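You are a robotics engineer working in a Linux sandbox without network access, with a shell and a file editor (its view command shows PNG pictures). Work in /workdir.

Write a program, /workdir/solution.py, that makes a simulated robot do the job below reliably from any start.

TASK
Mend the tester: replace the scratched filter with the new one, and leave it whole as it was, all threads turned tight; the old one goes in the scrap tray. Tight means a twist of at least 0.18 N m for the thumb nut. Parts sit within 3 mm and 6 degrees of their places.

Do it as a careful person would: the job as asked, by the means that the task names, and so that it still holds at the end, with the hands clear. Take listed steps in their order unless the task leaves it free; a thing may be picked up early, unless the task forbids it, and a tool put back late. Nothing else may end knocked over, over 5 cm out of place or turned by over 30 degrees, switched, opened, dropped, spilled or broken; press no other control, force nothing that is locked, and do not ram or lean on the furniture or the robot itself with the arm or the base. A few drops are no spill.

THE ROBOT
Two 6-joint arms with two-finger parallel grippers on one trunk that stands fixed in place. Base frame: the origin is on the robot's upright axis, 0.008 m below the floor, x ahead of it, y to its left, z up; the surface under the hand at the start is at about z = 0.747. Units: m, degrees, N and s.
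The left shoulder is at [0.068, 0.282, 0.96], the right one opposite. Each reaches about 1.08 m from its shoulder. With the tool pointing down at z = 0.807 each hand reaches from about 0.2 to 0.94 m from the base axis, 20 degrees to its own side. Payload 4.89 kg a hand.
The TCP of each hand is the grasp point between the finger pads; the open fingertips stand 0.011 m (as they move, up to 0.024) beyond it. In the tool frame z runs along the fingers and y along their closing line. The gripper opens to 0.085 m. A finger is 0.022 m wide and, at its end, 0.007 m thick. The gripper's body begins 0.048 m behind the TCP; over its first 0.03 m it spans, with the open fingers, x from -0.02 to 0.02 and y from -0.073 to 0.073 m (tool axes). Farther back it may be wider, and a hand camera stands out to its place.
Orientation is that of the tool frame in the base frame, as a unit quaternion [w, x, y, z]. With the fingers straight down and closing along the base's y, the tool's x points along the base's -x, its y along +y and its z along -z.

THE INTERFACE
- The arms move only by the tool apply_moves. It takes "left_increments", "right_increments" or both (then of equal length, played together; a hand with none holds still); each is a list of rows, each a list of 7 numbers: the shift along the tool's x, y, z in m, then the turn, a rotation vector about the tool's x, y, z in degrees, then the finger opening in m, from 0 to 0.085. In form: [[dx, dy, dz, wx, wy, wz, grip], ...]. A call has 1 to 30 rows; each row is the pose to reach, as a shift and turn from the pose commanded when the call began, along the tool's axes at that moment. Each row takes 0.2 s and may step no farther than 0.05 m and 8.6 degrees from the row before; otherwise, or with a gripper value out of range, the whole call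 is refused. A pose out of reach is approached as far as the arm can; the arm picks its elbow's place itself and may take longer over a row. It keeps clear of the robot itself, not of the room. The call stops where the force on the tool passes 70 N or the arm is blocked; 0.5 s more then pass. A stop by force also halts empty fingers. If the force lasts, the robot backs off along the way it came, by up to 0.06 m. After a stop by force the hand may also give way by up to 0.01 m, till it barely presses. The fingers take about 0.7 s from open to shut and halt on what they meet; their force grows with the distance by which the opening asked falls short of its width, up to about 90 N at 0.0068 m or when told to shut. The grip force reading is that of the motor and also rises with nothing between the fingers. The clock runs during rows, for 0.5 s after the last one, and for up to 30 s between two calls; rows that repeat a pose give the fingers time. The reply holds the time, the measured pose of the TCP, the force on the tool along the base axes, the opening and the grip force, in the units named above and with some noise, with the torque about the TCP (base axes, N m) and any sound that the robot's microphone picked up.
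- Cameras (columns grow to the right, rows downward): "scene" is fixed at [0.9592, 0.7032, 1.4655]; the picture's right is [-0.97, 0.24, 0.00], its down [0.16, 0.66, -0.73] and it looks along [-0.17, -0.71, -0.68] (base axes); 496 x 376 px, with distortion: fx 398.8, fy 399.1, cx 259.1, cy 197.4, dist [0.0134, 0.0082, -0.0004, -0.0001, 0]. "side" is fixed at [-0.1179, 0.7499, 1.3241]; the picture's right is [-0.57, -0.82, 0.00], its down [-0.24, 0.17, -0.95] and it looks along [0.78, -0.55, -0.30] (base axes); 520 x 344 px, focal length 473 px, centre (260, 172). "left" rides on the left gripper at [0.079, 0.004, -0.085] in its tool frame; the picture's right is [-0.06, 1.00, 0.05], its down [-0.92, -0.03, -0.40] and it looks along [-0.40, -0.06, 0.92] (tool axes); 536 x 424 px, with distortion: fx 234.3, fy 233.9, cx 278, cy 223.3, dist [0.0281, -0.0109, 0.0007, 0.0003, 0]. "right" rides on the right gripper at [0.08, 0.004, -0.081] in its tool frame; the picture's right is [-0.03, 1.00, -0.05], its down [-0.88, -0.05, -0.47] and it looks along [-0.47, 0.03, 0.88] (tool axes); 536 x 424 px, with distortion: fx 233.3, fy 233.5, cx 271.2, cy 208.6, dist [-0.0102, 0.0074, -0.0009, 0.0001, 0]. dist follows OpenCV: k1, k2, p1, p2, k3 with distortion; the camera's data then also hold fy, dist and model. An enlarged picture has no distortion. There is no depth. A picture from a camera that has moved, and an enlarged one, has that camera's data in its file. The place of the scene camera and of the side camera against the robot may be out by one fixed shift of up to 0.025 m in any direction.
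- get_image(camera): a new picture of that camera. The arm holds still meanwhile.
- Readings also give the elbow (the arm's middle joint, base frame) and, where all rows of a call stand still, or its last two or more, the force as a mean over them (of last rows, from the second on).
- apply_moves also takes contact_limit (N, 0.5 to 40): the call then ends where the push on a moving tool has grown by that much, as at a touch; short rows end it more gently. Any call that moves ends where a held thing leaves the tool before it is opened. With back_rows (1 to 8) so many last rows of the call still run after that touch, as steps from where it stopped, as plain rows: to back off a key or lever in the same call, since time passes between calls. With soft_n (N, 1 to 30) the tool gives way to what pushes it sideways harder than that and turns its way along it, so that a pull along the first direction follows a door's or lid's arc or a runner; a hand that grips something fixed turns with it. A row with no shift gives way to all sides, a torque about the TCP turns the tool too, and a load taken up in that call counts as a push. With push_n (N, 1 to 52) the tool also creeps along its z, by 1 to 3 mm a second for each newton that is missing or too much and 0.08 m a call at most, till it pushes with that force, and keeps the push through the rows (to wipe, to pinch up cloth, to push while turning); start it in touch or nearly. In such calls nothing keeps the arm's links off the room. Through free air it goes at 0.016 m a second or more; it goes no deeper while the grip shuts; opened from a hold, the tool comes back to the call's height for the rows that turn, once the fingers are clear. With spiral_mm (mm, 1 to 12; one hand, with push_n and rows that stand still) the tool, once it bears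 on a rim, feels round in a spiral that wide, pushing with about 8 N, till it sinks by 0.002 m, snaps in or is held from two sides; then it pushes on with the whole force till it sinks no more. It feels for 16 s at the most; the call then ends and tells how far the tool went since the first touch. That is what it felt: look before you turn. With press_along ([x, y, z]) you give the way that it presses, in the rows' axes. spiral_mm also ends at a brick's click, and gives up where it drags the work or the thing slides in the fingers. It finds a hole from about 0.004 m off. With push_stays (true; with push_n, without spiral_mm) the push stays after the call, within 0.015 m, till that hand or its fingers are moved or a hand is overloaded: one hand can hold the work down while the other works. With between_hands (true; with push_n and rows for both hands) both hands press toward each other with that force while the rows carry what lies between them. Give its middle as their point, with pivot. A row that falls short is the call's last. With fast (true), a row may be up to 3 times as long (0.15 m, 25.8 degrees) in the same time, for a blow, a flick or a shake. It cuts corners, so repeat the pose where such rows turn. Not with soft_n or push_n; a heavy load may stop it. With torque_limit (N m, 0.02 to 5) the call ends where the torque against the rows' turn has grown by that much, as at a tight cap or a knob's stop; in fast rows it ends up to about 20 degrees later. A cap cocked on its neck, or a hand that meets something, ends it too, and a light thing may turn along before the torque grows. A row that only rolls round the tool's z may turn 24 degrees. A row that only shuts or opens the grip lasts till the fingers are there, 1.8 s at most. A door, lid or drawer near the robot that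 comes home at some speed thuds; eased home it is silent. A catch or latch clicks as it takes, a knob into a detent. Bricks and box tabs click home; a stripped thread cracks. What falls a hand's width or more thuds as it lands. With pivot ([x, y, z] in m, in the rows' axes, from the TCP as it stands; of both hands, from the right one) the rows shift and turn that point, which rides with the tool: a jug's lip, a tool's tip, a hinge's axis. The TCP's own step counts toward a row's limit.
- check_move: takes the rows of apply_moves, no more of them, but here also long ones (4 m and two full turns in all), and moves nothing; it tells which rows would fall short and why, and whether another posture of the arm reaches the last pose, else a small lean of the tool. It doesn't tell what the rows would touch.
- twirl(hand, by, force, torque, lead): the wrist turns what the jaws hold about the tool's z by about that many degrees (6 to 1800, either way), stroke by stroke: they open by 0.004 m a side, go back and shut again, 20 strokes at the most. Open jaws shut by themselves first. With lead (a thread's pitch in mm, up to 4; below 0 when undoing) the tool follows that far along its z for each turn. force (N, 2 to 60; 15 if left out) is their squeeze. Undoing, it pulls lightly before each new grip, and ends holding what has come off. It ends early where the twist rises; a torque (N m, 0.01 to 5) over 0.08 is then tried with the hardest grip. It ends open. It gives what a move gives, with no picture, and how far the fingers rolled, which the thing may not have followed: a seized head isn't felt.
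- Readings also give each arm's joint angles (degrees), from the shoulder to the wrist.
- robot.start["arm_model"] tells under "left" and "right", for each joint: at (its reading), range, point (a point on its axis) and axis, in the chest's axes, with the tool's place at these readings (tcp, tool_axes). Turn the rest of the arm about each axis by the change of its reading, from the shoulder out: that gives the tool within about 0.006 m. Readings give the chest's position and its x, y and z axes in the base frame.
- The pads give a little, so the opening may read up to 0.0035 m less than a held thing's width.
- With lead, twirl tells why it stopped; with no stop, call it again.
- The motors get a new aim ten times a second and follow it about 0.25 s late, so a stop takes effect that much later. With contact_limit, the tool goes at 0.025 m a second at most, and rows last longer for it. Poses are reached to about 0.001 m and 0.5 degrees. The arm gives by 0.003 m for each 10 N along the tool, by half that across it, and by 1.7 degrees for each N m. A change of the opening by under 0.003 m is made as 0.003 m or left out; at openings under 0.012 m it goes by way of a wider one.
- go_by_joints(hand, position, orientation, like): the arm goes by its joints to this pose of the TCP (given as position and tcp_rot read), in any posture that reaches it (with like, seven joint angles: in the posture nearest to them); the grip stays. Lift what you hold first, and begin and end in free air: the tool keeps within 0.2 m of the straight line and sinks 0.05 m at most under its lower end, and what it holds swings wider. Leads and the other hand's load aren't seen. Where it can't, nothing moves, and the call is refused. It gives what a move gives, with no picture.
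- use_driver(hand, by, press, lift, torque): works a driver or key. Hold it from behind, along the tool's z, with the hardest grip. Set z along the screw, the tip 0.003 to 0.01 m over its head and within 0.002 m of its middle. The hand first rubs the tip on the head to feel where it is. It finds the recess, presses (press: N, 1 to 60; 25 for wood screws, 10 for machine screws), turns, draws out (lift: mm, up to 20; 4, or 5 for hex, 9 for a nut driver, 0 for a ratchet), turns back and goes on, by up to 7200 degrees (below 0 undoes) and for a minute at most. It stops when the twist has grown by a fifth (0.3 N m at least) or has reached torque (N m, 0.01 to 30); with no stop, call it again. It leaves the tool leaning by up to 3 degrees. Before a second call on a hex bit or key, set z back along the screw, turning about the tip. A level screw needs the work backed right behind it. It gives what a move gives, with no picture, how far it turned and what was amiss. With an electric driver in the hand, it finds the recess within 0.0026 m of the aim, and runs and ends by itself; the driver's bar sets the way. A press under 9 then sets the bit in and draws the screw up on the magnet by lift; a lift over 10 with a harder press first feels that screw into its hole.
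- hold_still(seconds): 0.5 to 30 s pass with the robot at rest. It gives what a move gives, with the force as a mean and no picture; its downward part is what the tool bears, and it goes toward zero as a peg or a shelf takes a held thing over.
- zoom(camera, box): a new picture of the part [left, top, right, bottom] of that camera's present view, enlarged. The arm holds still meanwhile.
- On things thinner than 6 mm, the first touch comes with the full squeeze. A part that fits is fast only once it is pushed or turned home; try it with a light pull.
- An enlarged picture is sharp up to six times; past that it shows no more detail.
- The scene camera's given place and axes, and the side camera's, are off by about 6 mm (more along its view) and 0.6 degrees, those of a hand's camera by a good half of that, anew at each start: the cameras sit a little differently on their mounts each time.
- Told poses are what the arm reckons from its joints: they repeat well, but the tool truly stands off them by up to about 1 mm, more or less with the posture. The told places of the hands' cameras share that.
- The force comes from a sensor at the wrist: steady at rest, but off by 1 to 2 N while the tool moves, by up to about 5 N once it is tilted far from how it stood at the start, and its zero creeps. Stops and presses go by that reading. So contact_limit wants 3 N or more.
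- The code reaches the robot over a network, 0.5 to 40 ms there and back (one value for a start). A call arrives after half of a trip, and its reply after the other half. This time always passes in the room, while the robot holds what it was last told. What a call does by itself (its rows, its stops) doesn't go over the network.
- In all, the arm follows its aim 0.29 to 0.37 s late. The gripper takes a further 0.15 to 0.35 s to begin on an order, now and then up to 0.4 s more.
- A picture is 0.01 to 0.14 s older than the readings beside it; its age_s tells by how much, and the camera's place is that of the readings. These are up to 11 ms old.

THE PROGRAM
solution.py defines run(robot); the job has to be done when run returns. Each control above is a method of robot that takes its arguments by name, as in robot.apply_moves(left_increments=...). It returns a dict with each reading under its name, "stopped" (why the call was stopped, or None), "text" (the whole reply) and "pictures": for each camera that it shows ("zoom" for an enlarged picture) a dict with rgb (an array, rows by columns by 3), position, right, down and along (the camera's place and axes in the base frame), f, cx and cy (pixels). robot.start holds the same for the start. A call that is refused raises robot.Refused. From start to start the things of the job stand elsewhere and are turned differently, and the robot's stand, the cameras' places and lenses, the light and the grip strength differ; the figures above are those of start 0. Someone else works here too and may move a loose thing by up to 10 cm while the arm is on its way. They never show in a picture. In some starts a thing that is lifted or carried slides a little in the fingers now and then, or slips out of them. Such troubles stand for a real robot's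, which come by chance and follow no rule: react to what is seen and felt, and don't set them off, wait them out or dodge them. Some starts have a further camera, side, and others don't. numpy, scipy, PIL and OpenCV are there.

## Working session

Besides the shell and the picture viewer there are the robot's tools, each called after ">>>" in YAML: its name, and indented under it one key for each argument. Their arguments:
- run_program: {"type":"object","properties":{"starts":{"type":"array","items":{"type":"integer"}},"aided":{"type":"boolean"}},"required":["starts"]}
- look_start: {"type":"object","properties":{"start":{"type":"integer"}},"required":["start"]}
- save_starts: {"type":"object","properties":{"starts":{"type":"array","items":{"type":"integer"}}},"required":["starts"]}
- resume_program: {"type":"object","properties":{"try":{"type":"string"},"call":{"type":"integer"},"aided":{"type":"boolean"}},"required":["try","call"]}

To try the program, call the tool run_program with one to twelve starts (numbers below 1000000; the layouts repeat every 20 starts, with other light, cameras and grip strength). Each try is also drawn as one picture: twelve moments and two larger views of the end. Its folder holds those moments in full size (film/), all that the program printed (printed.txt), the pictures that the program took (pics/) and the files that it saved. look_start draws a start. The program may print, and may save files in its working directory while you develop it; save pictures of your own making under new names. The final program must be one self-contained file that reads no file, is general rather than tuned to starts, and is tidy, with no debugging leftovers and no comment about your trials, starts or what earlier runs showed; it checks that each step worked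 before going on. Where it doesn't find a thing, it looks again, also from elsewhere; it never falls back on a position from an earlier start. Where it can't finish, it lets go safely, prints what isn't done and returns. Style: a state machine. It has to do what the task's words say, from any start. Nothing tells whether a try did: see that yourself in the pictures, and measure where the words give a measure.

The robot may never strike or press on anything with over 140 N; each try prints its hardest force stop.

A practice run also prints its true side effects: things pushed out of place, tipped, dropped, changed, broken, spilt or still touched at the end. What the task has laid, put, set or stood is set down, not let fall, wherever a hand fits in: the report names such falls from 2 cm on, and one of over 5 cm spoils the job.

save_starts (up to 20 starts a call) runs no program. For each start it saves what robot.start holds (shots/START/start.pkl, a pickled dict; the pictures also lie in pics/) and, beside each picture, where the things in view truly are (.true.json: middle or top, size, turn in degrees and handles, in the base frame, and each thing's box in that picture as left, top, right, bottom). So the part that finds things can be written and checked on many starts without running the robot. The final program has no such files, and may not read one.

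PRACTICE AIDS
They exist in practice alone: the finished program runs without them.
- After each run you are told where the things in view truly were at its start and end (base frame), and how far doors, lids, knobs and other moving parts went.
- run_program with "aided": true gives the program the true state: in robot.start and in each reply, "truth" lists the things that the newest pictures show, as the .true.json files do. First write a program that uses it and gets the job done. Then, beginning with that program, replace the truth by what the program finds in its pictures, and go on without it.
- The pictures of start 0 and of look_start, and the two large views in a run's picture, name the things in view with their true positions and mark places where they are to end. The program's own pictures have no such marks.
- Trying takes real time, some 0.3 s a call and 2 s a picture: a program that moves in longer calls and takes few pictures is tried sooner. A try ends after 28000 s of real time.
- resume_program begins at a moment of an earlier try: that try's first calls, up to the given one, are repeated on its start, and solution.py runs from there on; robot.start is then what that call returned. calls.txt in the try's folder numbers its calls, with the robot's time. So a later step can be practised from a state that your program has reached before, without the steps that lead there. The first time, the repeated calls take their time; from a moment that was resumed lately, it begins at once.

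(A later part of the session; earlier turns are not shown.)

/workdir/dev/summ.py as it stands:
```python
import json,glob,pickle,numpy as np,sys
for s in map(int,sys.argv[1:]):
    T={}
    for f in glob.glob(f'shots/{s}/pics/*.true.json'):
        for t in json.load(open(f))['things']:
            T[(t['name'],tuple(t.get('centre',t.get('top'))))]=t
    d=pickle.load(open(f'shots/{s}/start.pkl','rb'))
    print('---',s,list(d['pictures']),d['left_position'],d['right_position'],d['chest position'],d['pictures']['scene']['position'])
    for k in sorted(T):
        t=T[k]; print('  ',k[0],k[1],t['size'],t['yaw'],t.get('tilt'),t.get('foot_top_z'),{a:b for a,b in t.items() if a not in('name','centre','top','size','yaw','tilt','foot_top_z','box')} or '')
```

View /workdir/dev/m_scene0.png

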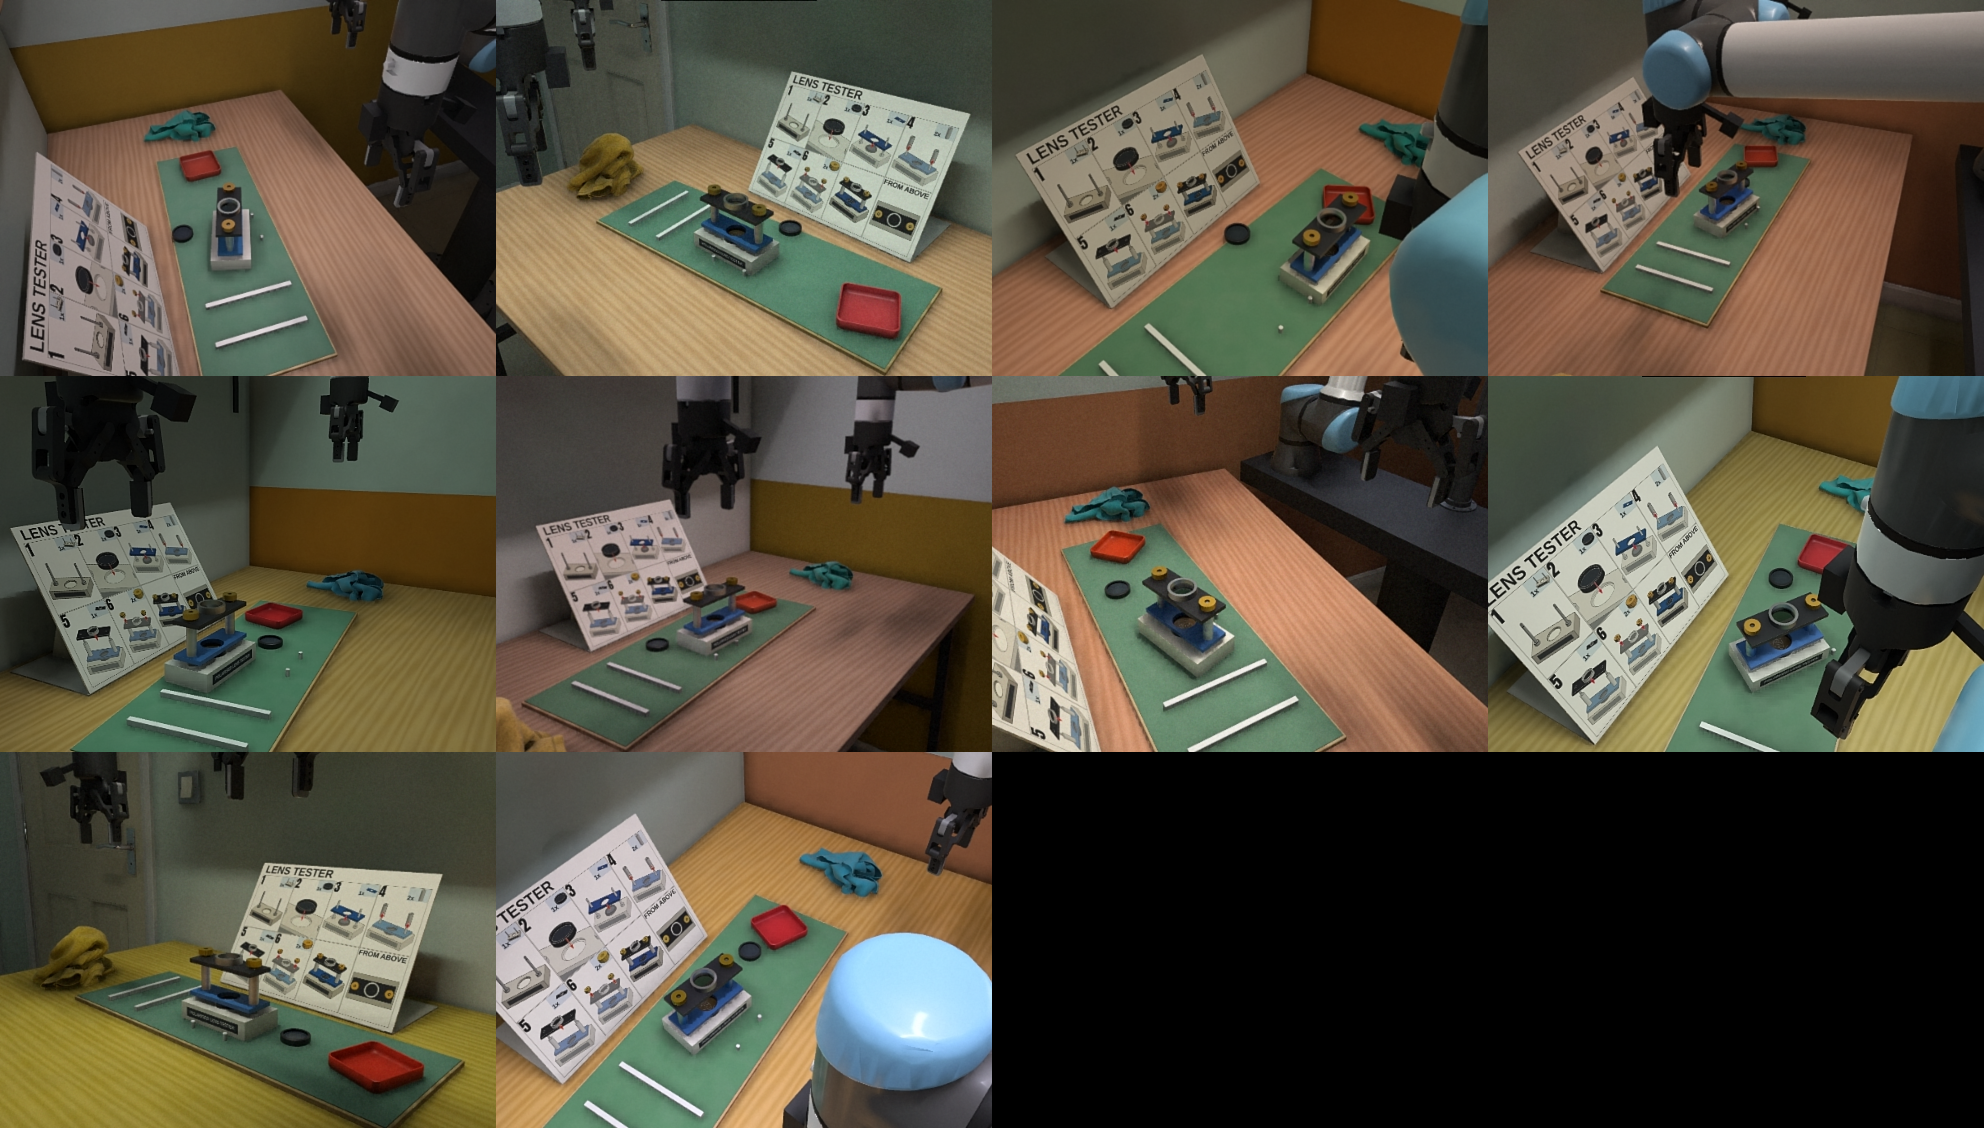

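View /workdir/dev/m_scene1.png

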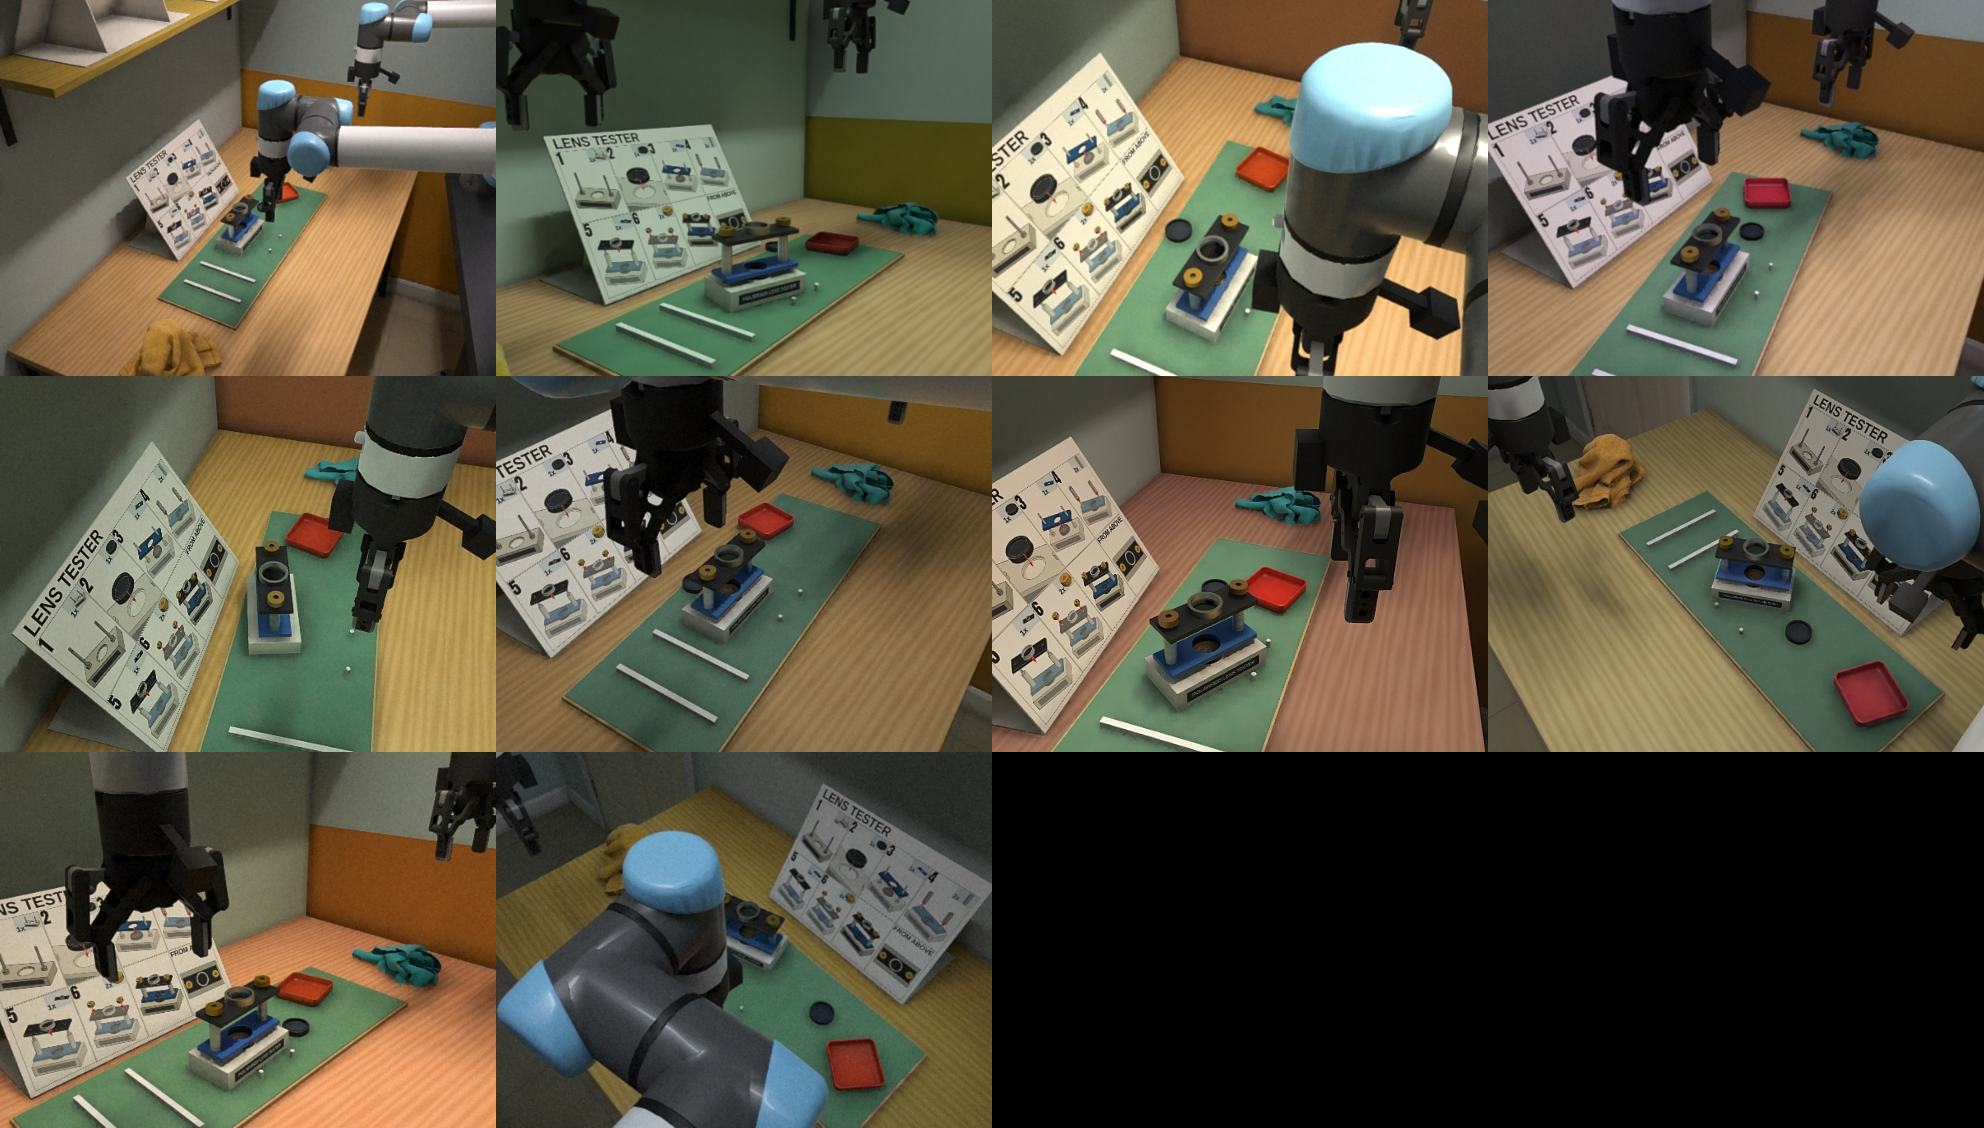

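```bash
cd /workdir; sed -i "s/t\['size'\],t\['yaw'\]/t.get('size'),t.get('yaw')/" dev/summ.py; python3 dev/summ.py $(seq 0 19) | grep -v -e 'scratched' -e 'stage' | cut -c1-170
```

```text
--- 0 ['scene', 'right', 'left', 'side'] [0.6728, 0.3196, 1.0793] [0.5304, -0.1805, 1.0851] [0.0001, 0.0001, 0.9598] [0.9592 0.7032 1.4655]
   eyepiece bridge (0.877, 0.11, 0.869) [0.141, 0.053, 0.019] -101.0 0 [0.859, 0.878] 
   new filter (0.983, 0.058, 0.763) [0.049, 0.049, 0.011] 33.0 0 [0.758, 0.769] 
   scrap (0.909, -0.178, 0.762) [0.092, 0.092] -83.0 None None 
   spacer tube (0.866, 0.055, 0.833) [0.017, 0.017, 0.052] -101.0 0 [0.808, 0.859] 
   spacer tube (0.889, 0.166, 0.833) [0.017, 0.017, 0.052] -101.0 0 [0.808, 0.859] 
   tester base (0.877, 0.11, 0.818) [0.15, 0.085, 0.12] -101.0 0 [0.758, 0.878] 
   thumb nut (0.866, 0.055, 0.874) [0.025, 0.025, 0.014] 120.0 0 [0.867, 0.882] 
   thumb nut (0.889, 0.166, 0.874) [0.025, 0.025, 0.014] 58.0 0 [0.867, 0.881] 
--- 1 ['scene', 'right', 'left', 'side'] [0.6128, 0.2694, 1.0958] [0.5442, -0.1339, 1.084] [-0.0002, -0.0, 0.9599] [ 0.6427 -0.6971  1.3376]
   eyepiece bridge (0.84, 0.081, 0.856) [0.139, 0.052, 0.019] -57.0 0 [0.847, 0.866] 
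   new filter (0.968, 0.123, 0.752) [0.048, 0.048, 0.011] -131.0 0 [0.747, 0.758] 
   scrap (1.004, -0.15, 0.751) [0.092, 0.092] -32.0 None None 
   spacer tube (0.809, 0.128, 0.822) [0.017, 0.017, 0.051] -57.0 0 [0.796, 0.847] 
   spacer tube (0.87, 0.035, 0.822) [0.017, 0.017, 0.051] -57.0 0 [0.796, 0.847] 
   tester base (0.84, 0.081, 0.806) [0.148, 0.083, 0.119] -57.0 0 [0.747, 0.866] 
   thumb nut (0.809, 0.128, 0.863) [0.025, 0.025, 0.014] 116.0 0 [0.856, 0.87] 
   thumb nut (0.87, 0.035, 0.862) [0.025, 0.025, 0.014] 75.0 0 [0.855, 0.869] 
   yellow t-shirt (0.613, 0.489, 0.768) None None None None {'corners': [[0.537, 0.388, 0.745], [0.634, 0.386, 0.738], [0.661, 0.601, 0.74], [0.604, 0.602, 0.741]], 'top_
--- 2 ['scene', 'right', 'left', 'side'] [0.4724, 0.0404, 1.105] [0.4677, -0.3944, 1.1331] [-0.0, 0.0, 0.9601] [0.4966 0.3307 1.4857]
   eyepiece bridge (0.64, -0.255, 0.868) [0.147, 0.055, 0.02] -103.0 0 [0.858, 0.877] 
   new filter (0.818, -0.251, 0.758) [0.051, 0.051, 0.012] 127.0 0 [0.752, 0.764] 
   scrap (0.651, -0.421, 0.756) [0.092, 0.092] 113.0 None None 
   scrap tray (0.651, -0.421, 0.763) [0.098, 0.098, 0.022] 113.0 0 [0.752, 0.774] 
   spacer tube (0.627, -0.312, 0.831) [0.018, 0.018, 0.054] -103.0 0 [0.804, 0.858] 
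   spacer tube (0.654, -0.198, 0.831) [0.018, 0.018, 0.054] -103.0 0 [0.804, 0.858] 
   tester base (0.64, -0.255, 0.815) [0.157, 0.088, 0.125] -103.0 0 [0.752, 0.877] 
   thumb nut (0.627, -0.312, 0.876) [0.026, 0.026, 0.015] -21.0 0 [0.868, 0.883] 
   thumb nut (0.654, -0.198, 0.875) [0.026, 0.026, 0.015] 106.0 0 [0.867, 0.882] 
--- 3 ['scene', 'right', 'left', 'side'] [0.6541, 0.2214, 1.0636] [0.6774, -0.3982, 1.0601] [-0.0, -0.0001, 0.9599] [0.3613 0.8719 1.5132]
   eyepiece bridge (0.694, -0.093, 0.858) [0.14, 0.052, 0.019] -108.0 0 [0.849, 0.867] 
   new filter (0.708, -0.242, 0.753) [0.049, 0.049, 0.011] -136.0 0 [0.748, 0.759] 
   scrap (0.694, -0.381, 0.752) [0.088, 0.088] -72.0 None None 
   scrap tray (0.694, -0.381, 0.759) [0.093, 0.093, 0.021] -72.0 0 [0.748, 0.769] 
   spacer tube (0.676, -0.147, 0.823) [0.017, 0.017, 0.051] -108.0 0 [0.797, 0.849] 
   spacer tube (0.711, -0.04, 0.823) [0.017, 0.017, 0.051] -108.0 0 [0.797, 0.849] 
   teal cloth (0.68, -0.56, 0.761) None None None None {'corners': [[0.6, -0.562, 0.771], [0.779, -0.625, 0.749], [0.813, -0.558, 0.742], [0.594, -0.523, 0.756]], 'top_z'
   tester base (0.694, -0.093, 0.808) [0.15, 0.084, 0.12] -108.0 0 [0.748, 0.867] 
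   thumb nut (0.676, -0.147, 0.864) [0.025, 0.025, 0.014] 85.0 0 [0.857, 0.871] 
   thumb nut (0.711, -0.04, 0.864) [0.025, 0.025, 0.014] 18.0 0 [0.857, 0.871] 
   work board (0.708, -0.109, 0.749) [0.673, 0.243, 0.023] -95.0 0 [0.737, 0.761] 
   yellow t-shirt (0.739, 0.515, 0.769) None None None None {'corners': [[0.62, 0.473, 0.746], [0.7, 0.418, 0.739], [0.842, 0.581, 0.741], [0.795, 0.614, 0.741]], 'top_z'
--- 4 ['scene', 'right', 'left', 'side'] [0.6375, 0.416, 1.0703] [0.6147, -0.247, 1.108] [0.0, -0.0002, 0.9601] [0.2837 0.7859 1.1497]
   eyepiece bridge (0.733, 0.089, 0.857) [0.145, 0.054, 0.019] -92.0 0 [0.847, 0.866] 
   new filter (0.694, -0.062, 0.749) [0.05, 0.05, 0.012] -136.0 0 [0.743, 0.755] 
   scrap (0.749, -0.195, 0.747) [0.094, 0.094] -101.0 None None 
   scrap tray (0.749, -0.195, 0.754) [0.1, 0.1, 0.021] -101.0 0 [0.743, 0.764] 
   spacer tube (0.731, 0.031, 0.821) [0.017, 0.017, 0.053] -92.0 0 [0.794, 0.847] 
   spacer tube (0.736, 0.147, 0.821) [0.017, 0.017, 0.053] -92.0 0 [0.794, 0.847] 
   teal cloth (0.662, -0.51, 0.756) None None None None {'corners': [[0.582, -0.515, 0.766], [0.763, -0.572, 0.743], [0.794, -0.503, 0.737], [0.575, -0.476, 0.751]], 'top
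   tester base (0.733, 0.089, 0.805) [0.154, 0.087, 0.123] -92.0 0 [0.743, 0.866] 
   thumb nut (0.731, 0.031, 0.862) [0.026, 0.026, 0.014] -92.0 0 [0.855, 0.869] 
   thumb nut (0.736, 0.147, 0.862) [0.026, 0.026, 0.014] -92.0 0 [0.855, 0.869] 
   yellow t-shirt (0.683, 0.567, 0.764) None None None None {'corners': [[0.565, 0.521, 0.74], [0.648, 0.468, 0.734], [0.783, 0.636, 0.736], [0.735, 0.667, 0.736]], 'top_
--- 5 ['scene', 'right', 'left', 'side'] [0.6366, 0.2913, 1.121] [0.6092, -0.1577, 1.0826] [-0.0002, 0.0003, 0.96] [0.0934 0.846  1.2808]
   eyepiece bridge (0.848, 0.061, 0.868) [0.148, 0.055, 0.02] -87.0 0 [0.859, 0.878] 
   new filter (0.915, 0.176, 0.758) [0.051, 0.051, 0.012] -144.0 0 [0.752, 0.764] 
   scrap (0.913, -0.151, 0.756) [0.089, 0.089] 172.0 None None 
   scrap tray (0.913, -0.151, 0.763) [0.094, 0.094, 0.021] 172.0 0 [0.752, 0.773] 
   spacer tube (0.845, 0.12, 0.831) [0.018, 0.018, 0.054] -87.0 0 [0.804, 0.859] 
   spacer tube (0.851, 0.002, 0.831) [0.018, 0.018, 0.054] -87.0 0 [0.804, 0.859] 
   tester base (0.848, 0.061, 0.815) [0.158, 0.089, 0.126] -87.0 0 [0.752, 0.878] 
   thumb nut (0.845, 0.12, 0.874) [0.027, 0.027, 0.015] -87.0 0 [0.866, 0.881] 
   thumb nut (0.851, 0.002, 0.875) [0.027, 0.027, 0.015] 9.0 0 [0.868, 0.883] 
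--- 6 ['scene', 'right', 'left', 'side'] [0.5299, 0.182, 1.1055] [0.4867, -0.3461, 1.0734] [-0.0002, 0.0001, 0.9601] [1.0093 0.4455 1.357 ]
   eyepiece bridge (0.705, -0.054, 0.874) [0.146, 0.055, 0.02] -82.0 0 [0.865, 0.884] 
   new filter (0.735, -0.257, 0.765) [0.051, 0.051, 0.012] -41.0 0 [0.759, 0.771] 
   scrap (0.662, -0.393, 0.763) [0.091, 0.091] 123.0 None None 
   scrap tray (0.662, -0.393, 0.77) [0.097, 0.097, 0.021] 123.0 0 [0.759, 0.781] 
   spacer tube (0.697, 0.004, 0.838) [0.018, 0.018, 0.054] -82.0 0 [0.811, 0.865] 
   spacer tube (0.713, -0.112, 0.838) [0.018, 0.018, 0.054] -82.0 0 [0.811, 0.865] 
   teal cloth (0.577, -0.578, 0.772) None None None None {'corners': [[0.497, -0.564, 0.783], [0.66, -0.662, 0.76], [0.707, -0.602, 0.753], [0.5, -0.525, 0.767]], 'top_z'
   tester base (0.705, -0.054, 0.822) [0.156, 0.088, 0.125] -82.0 0 [0.759, 0.884] 
   thumb nut (0.697, 0.004, 0.88) [0.026, 0.026, 0.015] -82.0 0 [0.872, 0.887] 
   thumb nut (0.713, -0.112, 0.88) [0.026, 0.026, 0.015] -82.0 0 [0.872, 0.887] 
   work board (0.696, -0.12, 0.761) [0.702, 0.254, 0.024] -99.0 0 [0.749, 0.773] 
--- 7 ['scene', 'right', 'left', 'side'] [0.5775, 0.2872, 1.1242] [0.6485, -0.2237, 1.0735] [0.0, 0.0001, 0.9598] [0.5161 0.5377 1.5245]
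   eyepiece bridge (0.789, 0.093, 0.855) [0.144, 0.054, 0.019] -111.0 0 [0.846, 0.865] 
   new filter (0.899, -0.057, 0.748) [0.05, 0.05, 0.012] -39.0 0 [0.742, 0.754] 
   scrap (0.866, -0.166, 0.746) [0.09, 0.09] 16.0 None None 
   scrap tray (0.866, -0.166, 0.752) [0.095, 0.095, 0.02] 16.0 0 [0.742, 0.763] 
   spacer tube (0.768, 0.04, 0.819) [0.017, 0.017, 0.053] -111.0 0 [0.793, 0.846] 
   spacer tube (0.81, 0.147, 0.819) [0.017, 0.017, 0.053] -111.0 0 [0.793, 0.846] 
   teal cloth (0.895, -0.406, 0.755) None None None None {'corners': [[0.818, -0.428, 0.766], [1.007, -0.443, 0.743], [1.022, -0.369, 0.736], [0.802, -0.392, 0.75]], 'top
   tester base (0.789, 0.093, 0.804) [0.154, 0.086, 0.123] -111.0 0 [0.742, 0.865] 
   thumb nut (0.768, 0.04, 0.861) [0.026, 0.026, 0.014] -111.0 0 [0.854, 0.868] 
   thumb nut (0.81, 0.147, 0.861) [0.026, 0.026, 0.014] -111.0 0 [0.853, 0.868] 
--- 8 ['scene', 'right', 'left', 'side'] [0.6191, 0.2977, 1.0732] [0.5388, -0.154, 1.1378] [-0.0, -0.0001, 0.9601] [ 0.0916 -0.523   1.107 ]
   eyepiece bridge (0.694, 0.046, 0.872) [0.142, 0.053, 0.019] -91.0 0 [0.862, 0.881] 
   new filter (0.713, -0.084, 0.765) [0.049, 0.049, 0.011] 159.0 0 [0.76, 0.771] 
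   scrap (0.699, -0.229, 0.764) [0.091, 0.091] -17.0 None None 
   scrap tray (0.699, -0.229, 0.77) [0.097, 0.097, 0.021] -17.0 0 [0.76, 0.781] 
   spacer tube (0.694, -0.01, 0.836) [0.017, 0.017, 0.052] -91.0 0 [0.81, 0.862] 
   spacer tube (0.695, 0.103, 0.836) [0.017, 0.017, 0.052] -91.0 0 [0.81, 0.862] 
   tester base (0.694, 0.046, 0.821) [0.152, 0.085, 0.122] -91.0 0 [0.76, 0.881] 
   thumb nut (0.694, -0.01, 0.879) [0.026, 0.026, 0.014] 26.0 0 [0.871, 0.886] 
   thumb nut (0.695, 0.103, 0.878) [0.026, 0.026, 0.014] 131.0 0 [0.871, 0.885] 
   work board (0.712, 0.037, 0.761) [0.684, 0.247, 0.024] -91.0 0 [0.749, 0.773] 
   yellow t-shirt (0.698, 0.534, 0.781) None None None None {'corners': [[0.58, 0.488, 0.757], [0.662, 0.435, 0.751], [0.798, 0.603, 0.753], [0.75, 0.634, 0.753]], 'top_z
--- 9 ['scene', 'right', 'left', 'side'] [0.4744, 0.2984, 1.1001] [0.64, -0.2464, 1.0652] [0.0001, -0.0001, 0.96] [0.4317 0.4549 1.5998]
   eyepiece bridge (0.873, 0.096, 0.87) [0.14, 0.052, 0.019] -92.0 0 [0.861, 0.879] 
   new filter (0.922, -0.078, 0.765) [0.049, 0.049, 0.011] 68.0 0 [0.76, 0.771] 
   scrap (0.918, -0.169, 0.763) [0.09, 0.09] -17.0 None None 
   scrap tray (0.918, -0.169, 0.77) [0.096, 0.096, 0.021] -17.0 0 [0.76, 0.781] 
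   spacer tube (0.871, 0.04, 0.835) [0.017, 0.017, 0.051] -92.0 0 [0.809, 0.861] 
   spacer tube (0.875, 0.152, 0.835) [0.017, 0.017, 0.051] -92.0 0 [0.809, 0.861] 
   teal cloth (0.91, -0.426, 0.773) None None None None {'corners': [[0.832, -0.444, 0.783], [1.02, -0.469, 0.76], [1.039, -0.396, 0.754], [0.818, -0.408, 0.768]], 'top_z
   tester base (0.873, 0.096, 0.82) [0.15, 0.084, 0.12] -92.0 0 [0.76, 0.879] 
   thumb nut (0.871, 0.04, 0.875) [0.025, 0.025, 0.014] -92.0 0 [0.868, 0.882] 
   thumb nut (0.875, 0.152, 0.875) [0.025, 0.025, 0.014] 27.0 0 [0.868, 0.883] 
--- 10 ['scene', 'right', 'left', 'side'] [0.6588, 0.2615, 1.0865] [0.4936, -0.2655, 1.1187] [0.0001, 0.0001, 0.9599] [0.468  1.2045 1.7975]
   eyepiece bridge (0.82, -0.011, 0.858) [0.145, 0.054, 0.019] -105.0 0 [0.849, 0.868] 
   new filter (0.783, -0.187, 0.75) [0.05, 0.05, 0.012] -109.0 0 [0.744, 0.756] 
   scrap (0.736, -0.282, 0.748) [0.087, 0.087] 127.0 None None 
   scrap tray (0.736, -0.282, 0.755) [0.093, 0.093, 0.022] 127.0 0 [0.744, 0.766] 
   spacer tube (0.805, -0.068, 0.822) [0.017, 0.017, 0.053] -105.0 0 [0.795, 0.849] 
   spacer tube (0.835, 0.045, 0.822) [0.017, 0.017, 0.053] -105.0 0 [0.795, 0.849] 
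   tester base (0.82, -0.011, 0.806) [0.155, 0.087, 0.124] -105.0 0 [0.744, 0.868] 
   thumb nut (0.805, -0.068, 0.864) [0.026, 0.026, 0.015] 127.0 0 [0.857, 0.872] 
   thumb nut (0.835, 0.045, 0.864) [0.026, 0.026, 0.015] 131.0 0 [0.857, 0.872] 
   yellow t-shirt (0.869, 0.485, 0.765) None None None None {'corners': [[0.744, 0.46, 0.741], [0.816, 0.394, 0.735], [0.979, 0.535, 0.737], [0.937, 0.574, 0.737]], 'top_
--- 11 ['scene', 'right', 'left', 'side'] [0.657, 0.4124, 1.0447] [0.5488, -0.115, 1.12] [-0.0, 0.0, 0.9599] [0.1207 0.7583 1.0952]
   eyepiece bridge (0.607, 0.097, 0.852) [0.14, 0.052, 0.019] -110.0 0 [0.842, 0.861] 
   new filter (0.715, -0.129, 0.747) [0.048, 0.048, 0.011] -82.0 0 [0.742, 0.753] 
   scrap (0.622, -0.209, 0.746) [0.089, 0.089] -172.0 None None 
   scrap tray (0.622, -0.209, 0.752) [0.095, 0.095, 0.02] -172.0 0 [0.742, 0.762] 
   spacer tube (0.588, 0.044, 0.817) [0.017, 0.017, 0.051] -110.0 0 [0.791, 0.842] 
   spacer tube (0.626, 0.149, 0.817) [0.017, 0.017, 0.051] -110.0 0 [0.791, 0.842] 
   tester base (0.607, 0.097, 0.801) [0.149, 0.084, 0.119] -110.0 0 [0.742, 0.861] 
   thumb nut (0.588, 0.044, 0.857) [0.025, 0.025, 0.014] -1.0 0 [0.85, 0.864] 
   thumb nut (0.626, 0.149, 0.857) [0.025, 0.025, 0.014] -110.0 0 [0.85, 0.864] 
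   work board (0.606, 0.06, 0.743) [0.67, 0.242, 0.023] -90.0 0 [0.732, 0.755] 
   yellow t-shirt (0.612, 0.571, 0.763) None None None None {'corners': [[0.493, 0.527, 0.74], [0.574, 0.473, 0.733], [0.713, 0.639, 0.735], [0.665, 0.671, 0.735]], 'top_
--- 12 ['scene', 'right', 'left', 'side'] [0.577, 0.2056, 1.063] [0.5, -0.2537, 1.1351] [0.0, -0.0002, 0.9599] [0.6062 0.4428 1.515 ]
   eyepiece bridge (0.727, -0.027, 0.868) [0.147, 0.055, 0.02] -105.0 0 [0.858, 0.878] 
   new filter (0.821, -0.142, 0.758) [0.051, 0.051, 0.012] -143.0 0 [0.752, 0.764] 
   scrap (0.688, -0.332, 0.756) [0.088, 0.088] -23.0 None None 
   scrap tray (0.688, -0.332, 0.763) [0.094, 0.094, 0.021] -23.0 0 [0.752, 0.773] 
   spacer tube (0.711, -0.084, 0.831) [0.018, 0.018, 0.054] -105.0 0 [0.804, 0.858] 
   spacer tube (0.742, 0.03, 0.831) [0.018, 0.018, 0.054] -105.0 0 [0.804, 0.858] 
   tester base (0.727, -0.027, 0.815) [0.157, 0.088, 0.126] -105.0 0 [0.752, 0.878] 
   thumb nut (0.711, -0.084, 0.876) [0.026, 0.026, 0.015] -154.0 0 [0.868, 0.883] 
   thumb nut (0.742, 0.03, 0.874) [0.026, 0.026, 0.015] -146.0 0 [0.867, 0.882] 
   work board (0.733, -0.052, 0.754) [0.706, 0.255, 0.025] -101.0 0 [0.741, 0.766] 
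--- 13 ['scene', 'right', 'left', 'side'] [0.5114, 0.465, 1.1205] [0.559, 0.0408, 1.0614] [0.0002, 0.0003, 0.9598] [0.2107 0.737  1.3689]
   eyepiece bridge (0.641, 0.283, 0.87) [0.142, 0.053, 0.019] -75.0 0 [0.86, 0.879] 
   new filter (0.676, 0.115, 0.764) [0.049, 0.049, 0.011] -76.0 0 [0.758, 0.77] 
   scrap (0.729, -0.011, 0.762) [0.092, 0.092] -51.0 None None 
   scrap tray (0.729, -0.011, 0.769) [0.098, 0.098, 0.022] -51.0 0 [0.758, 0.78] 
   spacer tube (0.626, 0.338, 0.834) [0.017, 0.017, 0.052] -75.0 0 [0.808, 0.86] 
   spacer tube (0.655, 0.228, 0.834) [0.017, 0.017, 0.052] -75.0 0 [0.808, 0.86] 
   tester base (0.641, 0.283, 0.819) [0.151, 0.085, 0.121] -75.0 0 [0.758, 0.879] 
   thumb nut (0.626, 0.338, 0.876) [0.026, 0.026, 0.014] 134.0 0 [0.869, 0.883] 
   thumb nut (0.655, 0.228, 0.875) [0.026, 0.026, 0.014] -75.0 0 [0.868, 0.882] 
   work board (0.648, 0.236, 0.76) [0.682, 0.246, 0.024] -73.0 0 [0.748, 0.771] 
   yellow t-shirt (0.605, 0.718, 0.78) None None None None {'corners': [[0.493, 0.658, 0.756], [0.581, 0.616, 0.749], [0.696, 0.8, 0.751], [0.644, 0.825, 0.752]], 'top_z'
--- 14 ['scene', 'right', 'left', 'side'] [0.6024, 0.2641, 1.0766] [0.5393, -0.1512, 1.0995] [-0.0002, -0.0, 0.96] [0.6149 0.6241 1.4864]
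   eyepiece bridge (0.761, 0.091, 0.865) [0.147, 0.055, 0.02] -69.0 0 [0.855, 0.875] 
   leaflet (0.947, 0.185, 0.871) [0.42, 0.193, 0.265] -85.0 0 [0.738, 1.004] 
   new filter (0.788, -0.025, 0.755) [0.051, 0.051, 0.012] -128.0 0 [0.749, 0.761] 
   scrap (0.739, -0.142, 0.753) [0.093, 0.093] -10.0 None None 
   scrap tray (0.739, -0.142, 0.76) [0.099, 0.099, 0.022] -10.0 0 [0.749, 0.771] 
   spacer tube (0.74, 0.146, 0.828) [0.018, 0.018, 0.054] -69.0 0 [0.801, 0.855] 
   spacer tube (0.782, 0.036, 0.828) [0.018, 0.018, 0.054] -69.0 0 [0.801, 0.855] 
   teal cloth (0.69, -0.378, 0.762) None None None None {'corners': [[0.61, -0.389, 0.772], [0.795, -0.432, 0.75], [0.821, -0.361, 0.743], [0.6, -0.351, 0.757]], 'top_z':
   tester base (0.761, 0.091, 0.812) [0.157, 0.088, 0.126] -69.0 0 [0.749, 0.875] 
   thumb nut (0.74, 0.146, 0.872) [0.026, 0.026, 0.015] 90.0 0 [0.865, 0.879] 
   thumb nut (0.782, 0.036, 0.87) [0.026, 0.026, 0.015] -69.0 0 [0.863, 0.878] 
   work board (0.689, 0.129, 0.751) [0.706, 0.255, 0.025] -83.0 0 [0.738, 0.763] 
--- 15 ['scene', 'right', 'left', 'side'] [0.5758, 0.2903, 1.1007] [0.5348, -0.1676, 1.0873] [-0.0001, -0.0001, 0.96] [0.3207 0.5781 1.3874]
   eyepiece bridge (0.71, 0.04, 0.856) [0.145, 0.054, 0.019] -88.0 0 [0.846, 0.865] 
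   new filter (0.796, 0.027, 0.747) [0.05, 0.05, 0.012] 54.0 0 [0.741, 0.753] 
   scrap (0.798, -0.217, 0.745) [0.087, 0.087] -100.0 None None 
   scrap tray (0.798, -0.217, 0.752) [0.093, 0.093, 0.022] -100.0 0 [0.741, 0.763] 
   spacer tube (0.708, 0.098, 0.819) [0.017, 0.017, 0.053] -88.0 0 [0.793, 0.846] 
   spacer tube (0.711, -0.018, 0.819) [0.017, 0.017, 0.053] -88.0 0 [0.793, 0.846] 
   tester base (0.71, 0.039, 0.803) [0.155, 0.087, 0.124] -88.0 0 [0.741, 0.865] 
   thumb nut (0.708, 0.097, 0.861) [0.026, 0.026, 0.015] 97.0 0 [0.854, 0.869] 
   thumb nut (0.711, -0.019, 0.863) [0.026, 0.026, 0.015] 120.0 0 [0.855, 0.87] 
   work board (0.698, -0.019, 0.743) [0.696, 0.251, 0.024] -86.0 0 [0.731, 0.755] 
--- 16 ['scene', 'right', 'left', 'side'] [0.5872, 0.1884, 1.0614] [0.4867, -0.2779, 1.0828] [0.0001, 0.0, 0.96] [0.6701 0.577  1.3192]
   eyepiece bridge (0.735, -0.027, 0.864) [0.148, 0.055, 0.02] -140.0 0 [0.854, 0.874] 
   new filter (0.738, -0.235, 0.753) [0.051, 0.051, 0.012] -51.0 0 [0.747, 0.759] 
   scrap (0.633, -0.229, 0.751) [0.092, 0.092] 58.0 None None 
   scrap tray (0.633, -0.229, 0.758) [0.098, 0.098, 0.022] 58.0 0 [0.747, 0.769] 
   spacer tube (0.689, -0.065, 0.827) [0.018, 0.018, 0.054] -140.0 0 [0.8, 0.854] 
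   spacer tube (0.78, 0.012, 0.827) [0.018, 0.018, 0.054] -140.0 0 [0.8, 0.854] 
   tester base (0.735, -0.027, 0.81) [0.158, 0.089, 0.127] -140.0 0 [0.747, 0.874] 
   thumb nut (0.689, -0.065, 0.872) [0.027, 0.027, 0.015] -110.0 0 [0.864, 0.879] 
   thumb nut (0.78, 0.012, 0.87) [0.027, 0.027, 0.015] 3.0 0 [0.862, 0.877] 
   work board (0.729, -0.069, 0.749) [0.712, 0.257, 0.025] -106.0 0 [0.736, 0.761] 
--- 17 ['scene', 'right', 'left', 'side'] [0.5234, 0.2005, 1.0303] [0.6808, -0.3078, 1.0543] [-0.0001, -0.0, 0.96] [ 0.2859 -0.3824  1.5172]
   eyepiece bridge (0.781, 0.014, 0.858) [0.14, 0.052, 0.019] -60.0 0 [0.848, 0.867] 
   new filter (0.755, -0.116, 0.753) [0.049, 0.049, 0.011] 28.0 0 [0.747, 0.758] 
   scrap (0.735, -0.276, 0.751) [0.087, 0.087] 60.0 None None 
   scrap tray (0.735, -0.276, 0.758) [0.092, 0.092, 0.022] 60.0 0 [0.747, 0.769] 
   spacer tube (0.753, 0.062, 0.822) [0.017, 0.017, 0.051] -60.0 0 [0.797, 0.848] 
   spacer tube (0.809, -0.035, 0.822) [0.017, 0.017, 0.051] -60.0 0 [0.797, 0.848] 
   teal cloth (0.633, -0.555, 0.76) None None None None {'corners': [[0.552, -0.548, 0.771], [0.724, -0.63, 0.748], [0.764, -0.567, 0.741], [0.551, -0.508, 0.755]], 'top_
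   tester base (0.781, 0.014, 0.807) [0.15, 0.084, 0.12] -60.0 0 [0.747, 0.867] 
   thumb nut (0.753, 0.062, 0.864) [0.025, 0.025, 0.014] -9.0 0 [0.857, 0.871] 
   thumb nut (0.809, -0.035, 0.864) [0.025, 0.025, 0.014] 128.0 0 [0.857, 0.871] 
   work board (0.765, -0.014, 0.749) [0.673, 0.243, 0.023] -100.0 0 [0.737, 0.76] 
--- 18 ['scene', 'right', 'left', 'side'] [0.5821, 0.3114, 1.0602] [0.6485, -0.2506, 1.0745] [0.0002, 0.0, 0.9598] [0.1527 0.4941 1.271 ]
   eyepiece bridge (0.763, 0.101, 0.866) [0.142, 0.053, 0.019] -75.0 0 [0.856, 0.875] 
   new filter (0.777, -0.029, 0.76) [0.049, 0.049, 0.011] 59.0 0 [0.754, 0.765] 
   scrap (0.873, -0.129, 0.758) [0.089, 0.089] 115.0 None None 
   scrap tray (0.873, -0.129, 0.764) [0.095, 0.095, 0.021] 115.0 0 [0.754, 0.775] 
   spacer tube (0.748, 0.156, 0.83) [0.017, 0.017, 0.052] -75.0 0 [0.804, 0.856] 
   spacer tube (0.778, 0.046, 0.83) [0.017, 0.017, 0.052] -75.0 0 [0.804, 0.856] 
   teal cloth (0.835, -0.392, 0.767) None None None None {'corners': [[0.758, -0.414, 0.777], [0.947, -0.431, 0.755], [0.963, -0.358, 0.748], [0.743, -0.377, 0.762]], 'to
   tester base (0.763, 0.101, 0.815) [0.152, 0.085, 0.122] -75.0 0 [0.754, 0.875] 
   thumb nut (0.748, 0.156, 0.871) [0.026, 0.026, 0.014] -75.0 0 [0.864, 0.878] 
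   thumb nut (0.778, 0.046, 0.872) [0.026, 0.026, 0.014] -133.0 0 [0.865, 0.879] 
   work board (0.784, 0.081, 0.755) [0.684, 0.247, 0.024] -79.0 0 [0.743, 0.767] 
--- 19 ['scene', 'right', 'left', 'side'] [0.507, 0.3609, 1.0916] [0.5464, -0.1246, 1.0776] [-0.0, -0.0, 0.9598] [ 0.4414 -0.3615  1.6164]
   eyepiece bridge (0.82, 0.138, 0.871) [0.15, 0.056, 0.02] -68.0 0 [0.861, 0.881] 
   new filter (0.833, -0.099, 0.759) [0.052, 0.052, 0.012] -102.0 0 [0.753, 0.765] 
   scrap (0.804, -0.219, 0.757) [0.089, 0.089] -123.0 None None 
   scrap tray (0.804, -0.219, 0.764) [0.095, 0.095, 0.022] -123.0 0 [0.753, 0.775] 
   spacer tube (0.797, 0.194, 0.833) [0.018, 0.018, 0.055] -68.0 0 [0.806, 0.861] 
   spacer tube (0.843, 0.083, 0.833) [0.018, 0.018, 0.055] -68.0 0 [0.806, 0.861] 
   tester base (0.82, 0.138, 0.817) [0.16, 0.09, 0.128] -68.0 0 [0.753, 0.881] 
   thumb nut (0.797, 0.194, 0.876) [0.027, 0.027, 0.015] -68.0 0 [0.869, 0.884] 
   thumb nut (0.843, 0.083, 0.876) [0.027, 0.027, 0.015] -68.0 0 [0.869, 0.884] 
   work board (0.78, 0.057, 0.755) [0.718, 0.259, 0.025] -85.0 0 [0.742, 0.767] 
   yellow t-shirt (0.741, 0.553, 0.774) None None None None {'corners': [[0.629, 0.493, 0.75], [0.717, 0.451, 0.744], [0.832, 0.634, 0.746], [0.781, 0.659, 0.746]], 'top_
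```

```bash
cd /workdir; cat > dev/lib0.py <<'E'
import numpy as np, pickle
from scipy.spatial.transform import Rotation as Rot
def q2R(q): return Rot.from_quat([q[1],q[2],q[3],q[0]]).as_matrix()
def R2q(R):
    q=Rot.from_matrix(R).as_quat(); return [q[3],q[0],q[1],q[2]]
def Rz(d): return Rot.from_euler('z',d,degrees=True).as_matrix()
def Ry(d): return Rot.from_euler('y',d,degrees=True).as_matrix()
DOWN=np.diag([-1.,1,-1])
def down(yaw=0,pitch=0): return Rz(yaw)@Ry(pitch)@DOWN
def project(pic,P):
    d=np.atleast_2d(P)-pic['position']
    z=d@pic['along']; x=d@pic['right']/z; y=d@pic['down']/z
    k1,k2,p1,p2,k3=pic.get('dist',np.zeros(5))
    r=x*x+y*y; g=1+k1*r+k2*r*r+k3*r**3
    xd=x*g+2*p1*x*y+p2*(r+2*x*x); yd=y*g+p1*(r+2*y*y)+2*p2*x*y
    return np.stack([pic['f']*xd+pic['cx'],pic.get('fy',pic['f'])*yd+pic['cy']],-1)
class Bot:
    def __init__(s,robot):
        s.r=robot; s.last=robot.start; s.log=[]
    def pose(s,h): return np.array(s.last[h+'_position']),q2R(s.last[h+'_tcp_rot'])
    def move(s,h,p,R,grip,step=0.04,**kw):
        p0,R0=s.pose(h)
        d=R0.T@(np.array(p)-p0); w=Rot.from_matrix(R0.T@R).as_rotvec(degrees=True)
        n=int(max(1,np.ceil(np.linalg.norm(d)/step),np.ceil(np.linalg.norm(w)/8)))
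        rows=[[*(d*i/n),*(w*i/n),grip] for i in range(1,n+1)]
        s.last=s.r.apply_moves(**{h+'_increments':[[float(v) for v in r] for r in rows]},**kw)
        return s.last
    def pic(s,c,tag=''):
        o=s.r.get_image(camera=c); p=o['pictures'][c]; s.log.append((tag,p,o.get('truth'))); return p
    def zoom(s,c,full,P,k,tag=''):
        H,W=full['rgb'].shape[:2]
        u,v=project(full,np.array(P))[0]; w,h=W/k,H/k
        l=np.clip(u-w/2,0,W-w); t=np.clip(v-h/2,0,H-h)
        o=s.r.zoom(camera=c,box=[int(l),int(t),int(l+w),int(t+h)]); p=o['pictures']['zoom']; s.log.append((tag,p,o.get('truth'))); return p
    def save(s): pickle.dump(s.log,open('log.pkl','wb'))
def things(o):
    T={}
    for t in o['truth']: T.setdefault(t['name'],[]).append(t)
    return T
E
cat dev/lib0.py > solution.py; cat >> solution.py <<'E'
def run(robot):
    b=Bot(robot)
    print(robot.start['truth'])
    T=things(robot.start)
    c=np.array(T['tester base'][0]['centre'])
    sc=robot.start['pictures']['scene']
    z=b.zoom('scene',sc,c,3.5); print({k:(v if k!='rgb' else v.shape) for k,v in z.items()})
    o=robot.zoom(camera='scene',box=[240,240,323,303]); print(o['text'])
    robot.zoom(camera='scene',box=[120,290,290,376])
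    o=b.move('left',c+[0,0,0.17],down(0),0.085); print(o['text']); print(list(o['pictures']))
    f=b.pic('left'); z=b.zoom('left',f,c,3); print({k:(v if k!='rgb' else v.shape) for k,v in z.items()})
    b.zoom('left',f,c+[0,0.058,0.06],6)
    o=b.move('left',c+[0.08,0,0.17],down(0),0.085)
    f=b.pic('left'); b.zoom('left',f,c,2.5); b.zoom('left',f,c+[0,0.058,0.06],6)
    b.zoom('left',f,T['new filter'][0]['centre'],6)
    o=b.move('left',c+[0.0,0,0.22],down(0,-30),0.085)
    f=b.pic('left')
    o=b.move('left',c+[0.0,0,0.22],down(0,-60),0.085)
    f=b.pic('left')
    robot.zoom(camera='left',box=[100,50,300,210]);robot.zoom(camera='left',box=[250,50,450,210])
    robot.zoom(camera='left',box=[100,150,300,310]);robot.zoom(camera='left',box=[250,150,450,310])
    b.save()
E
```

```text
(no output)
```

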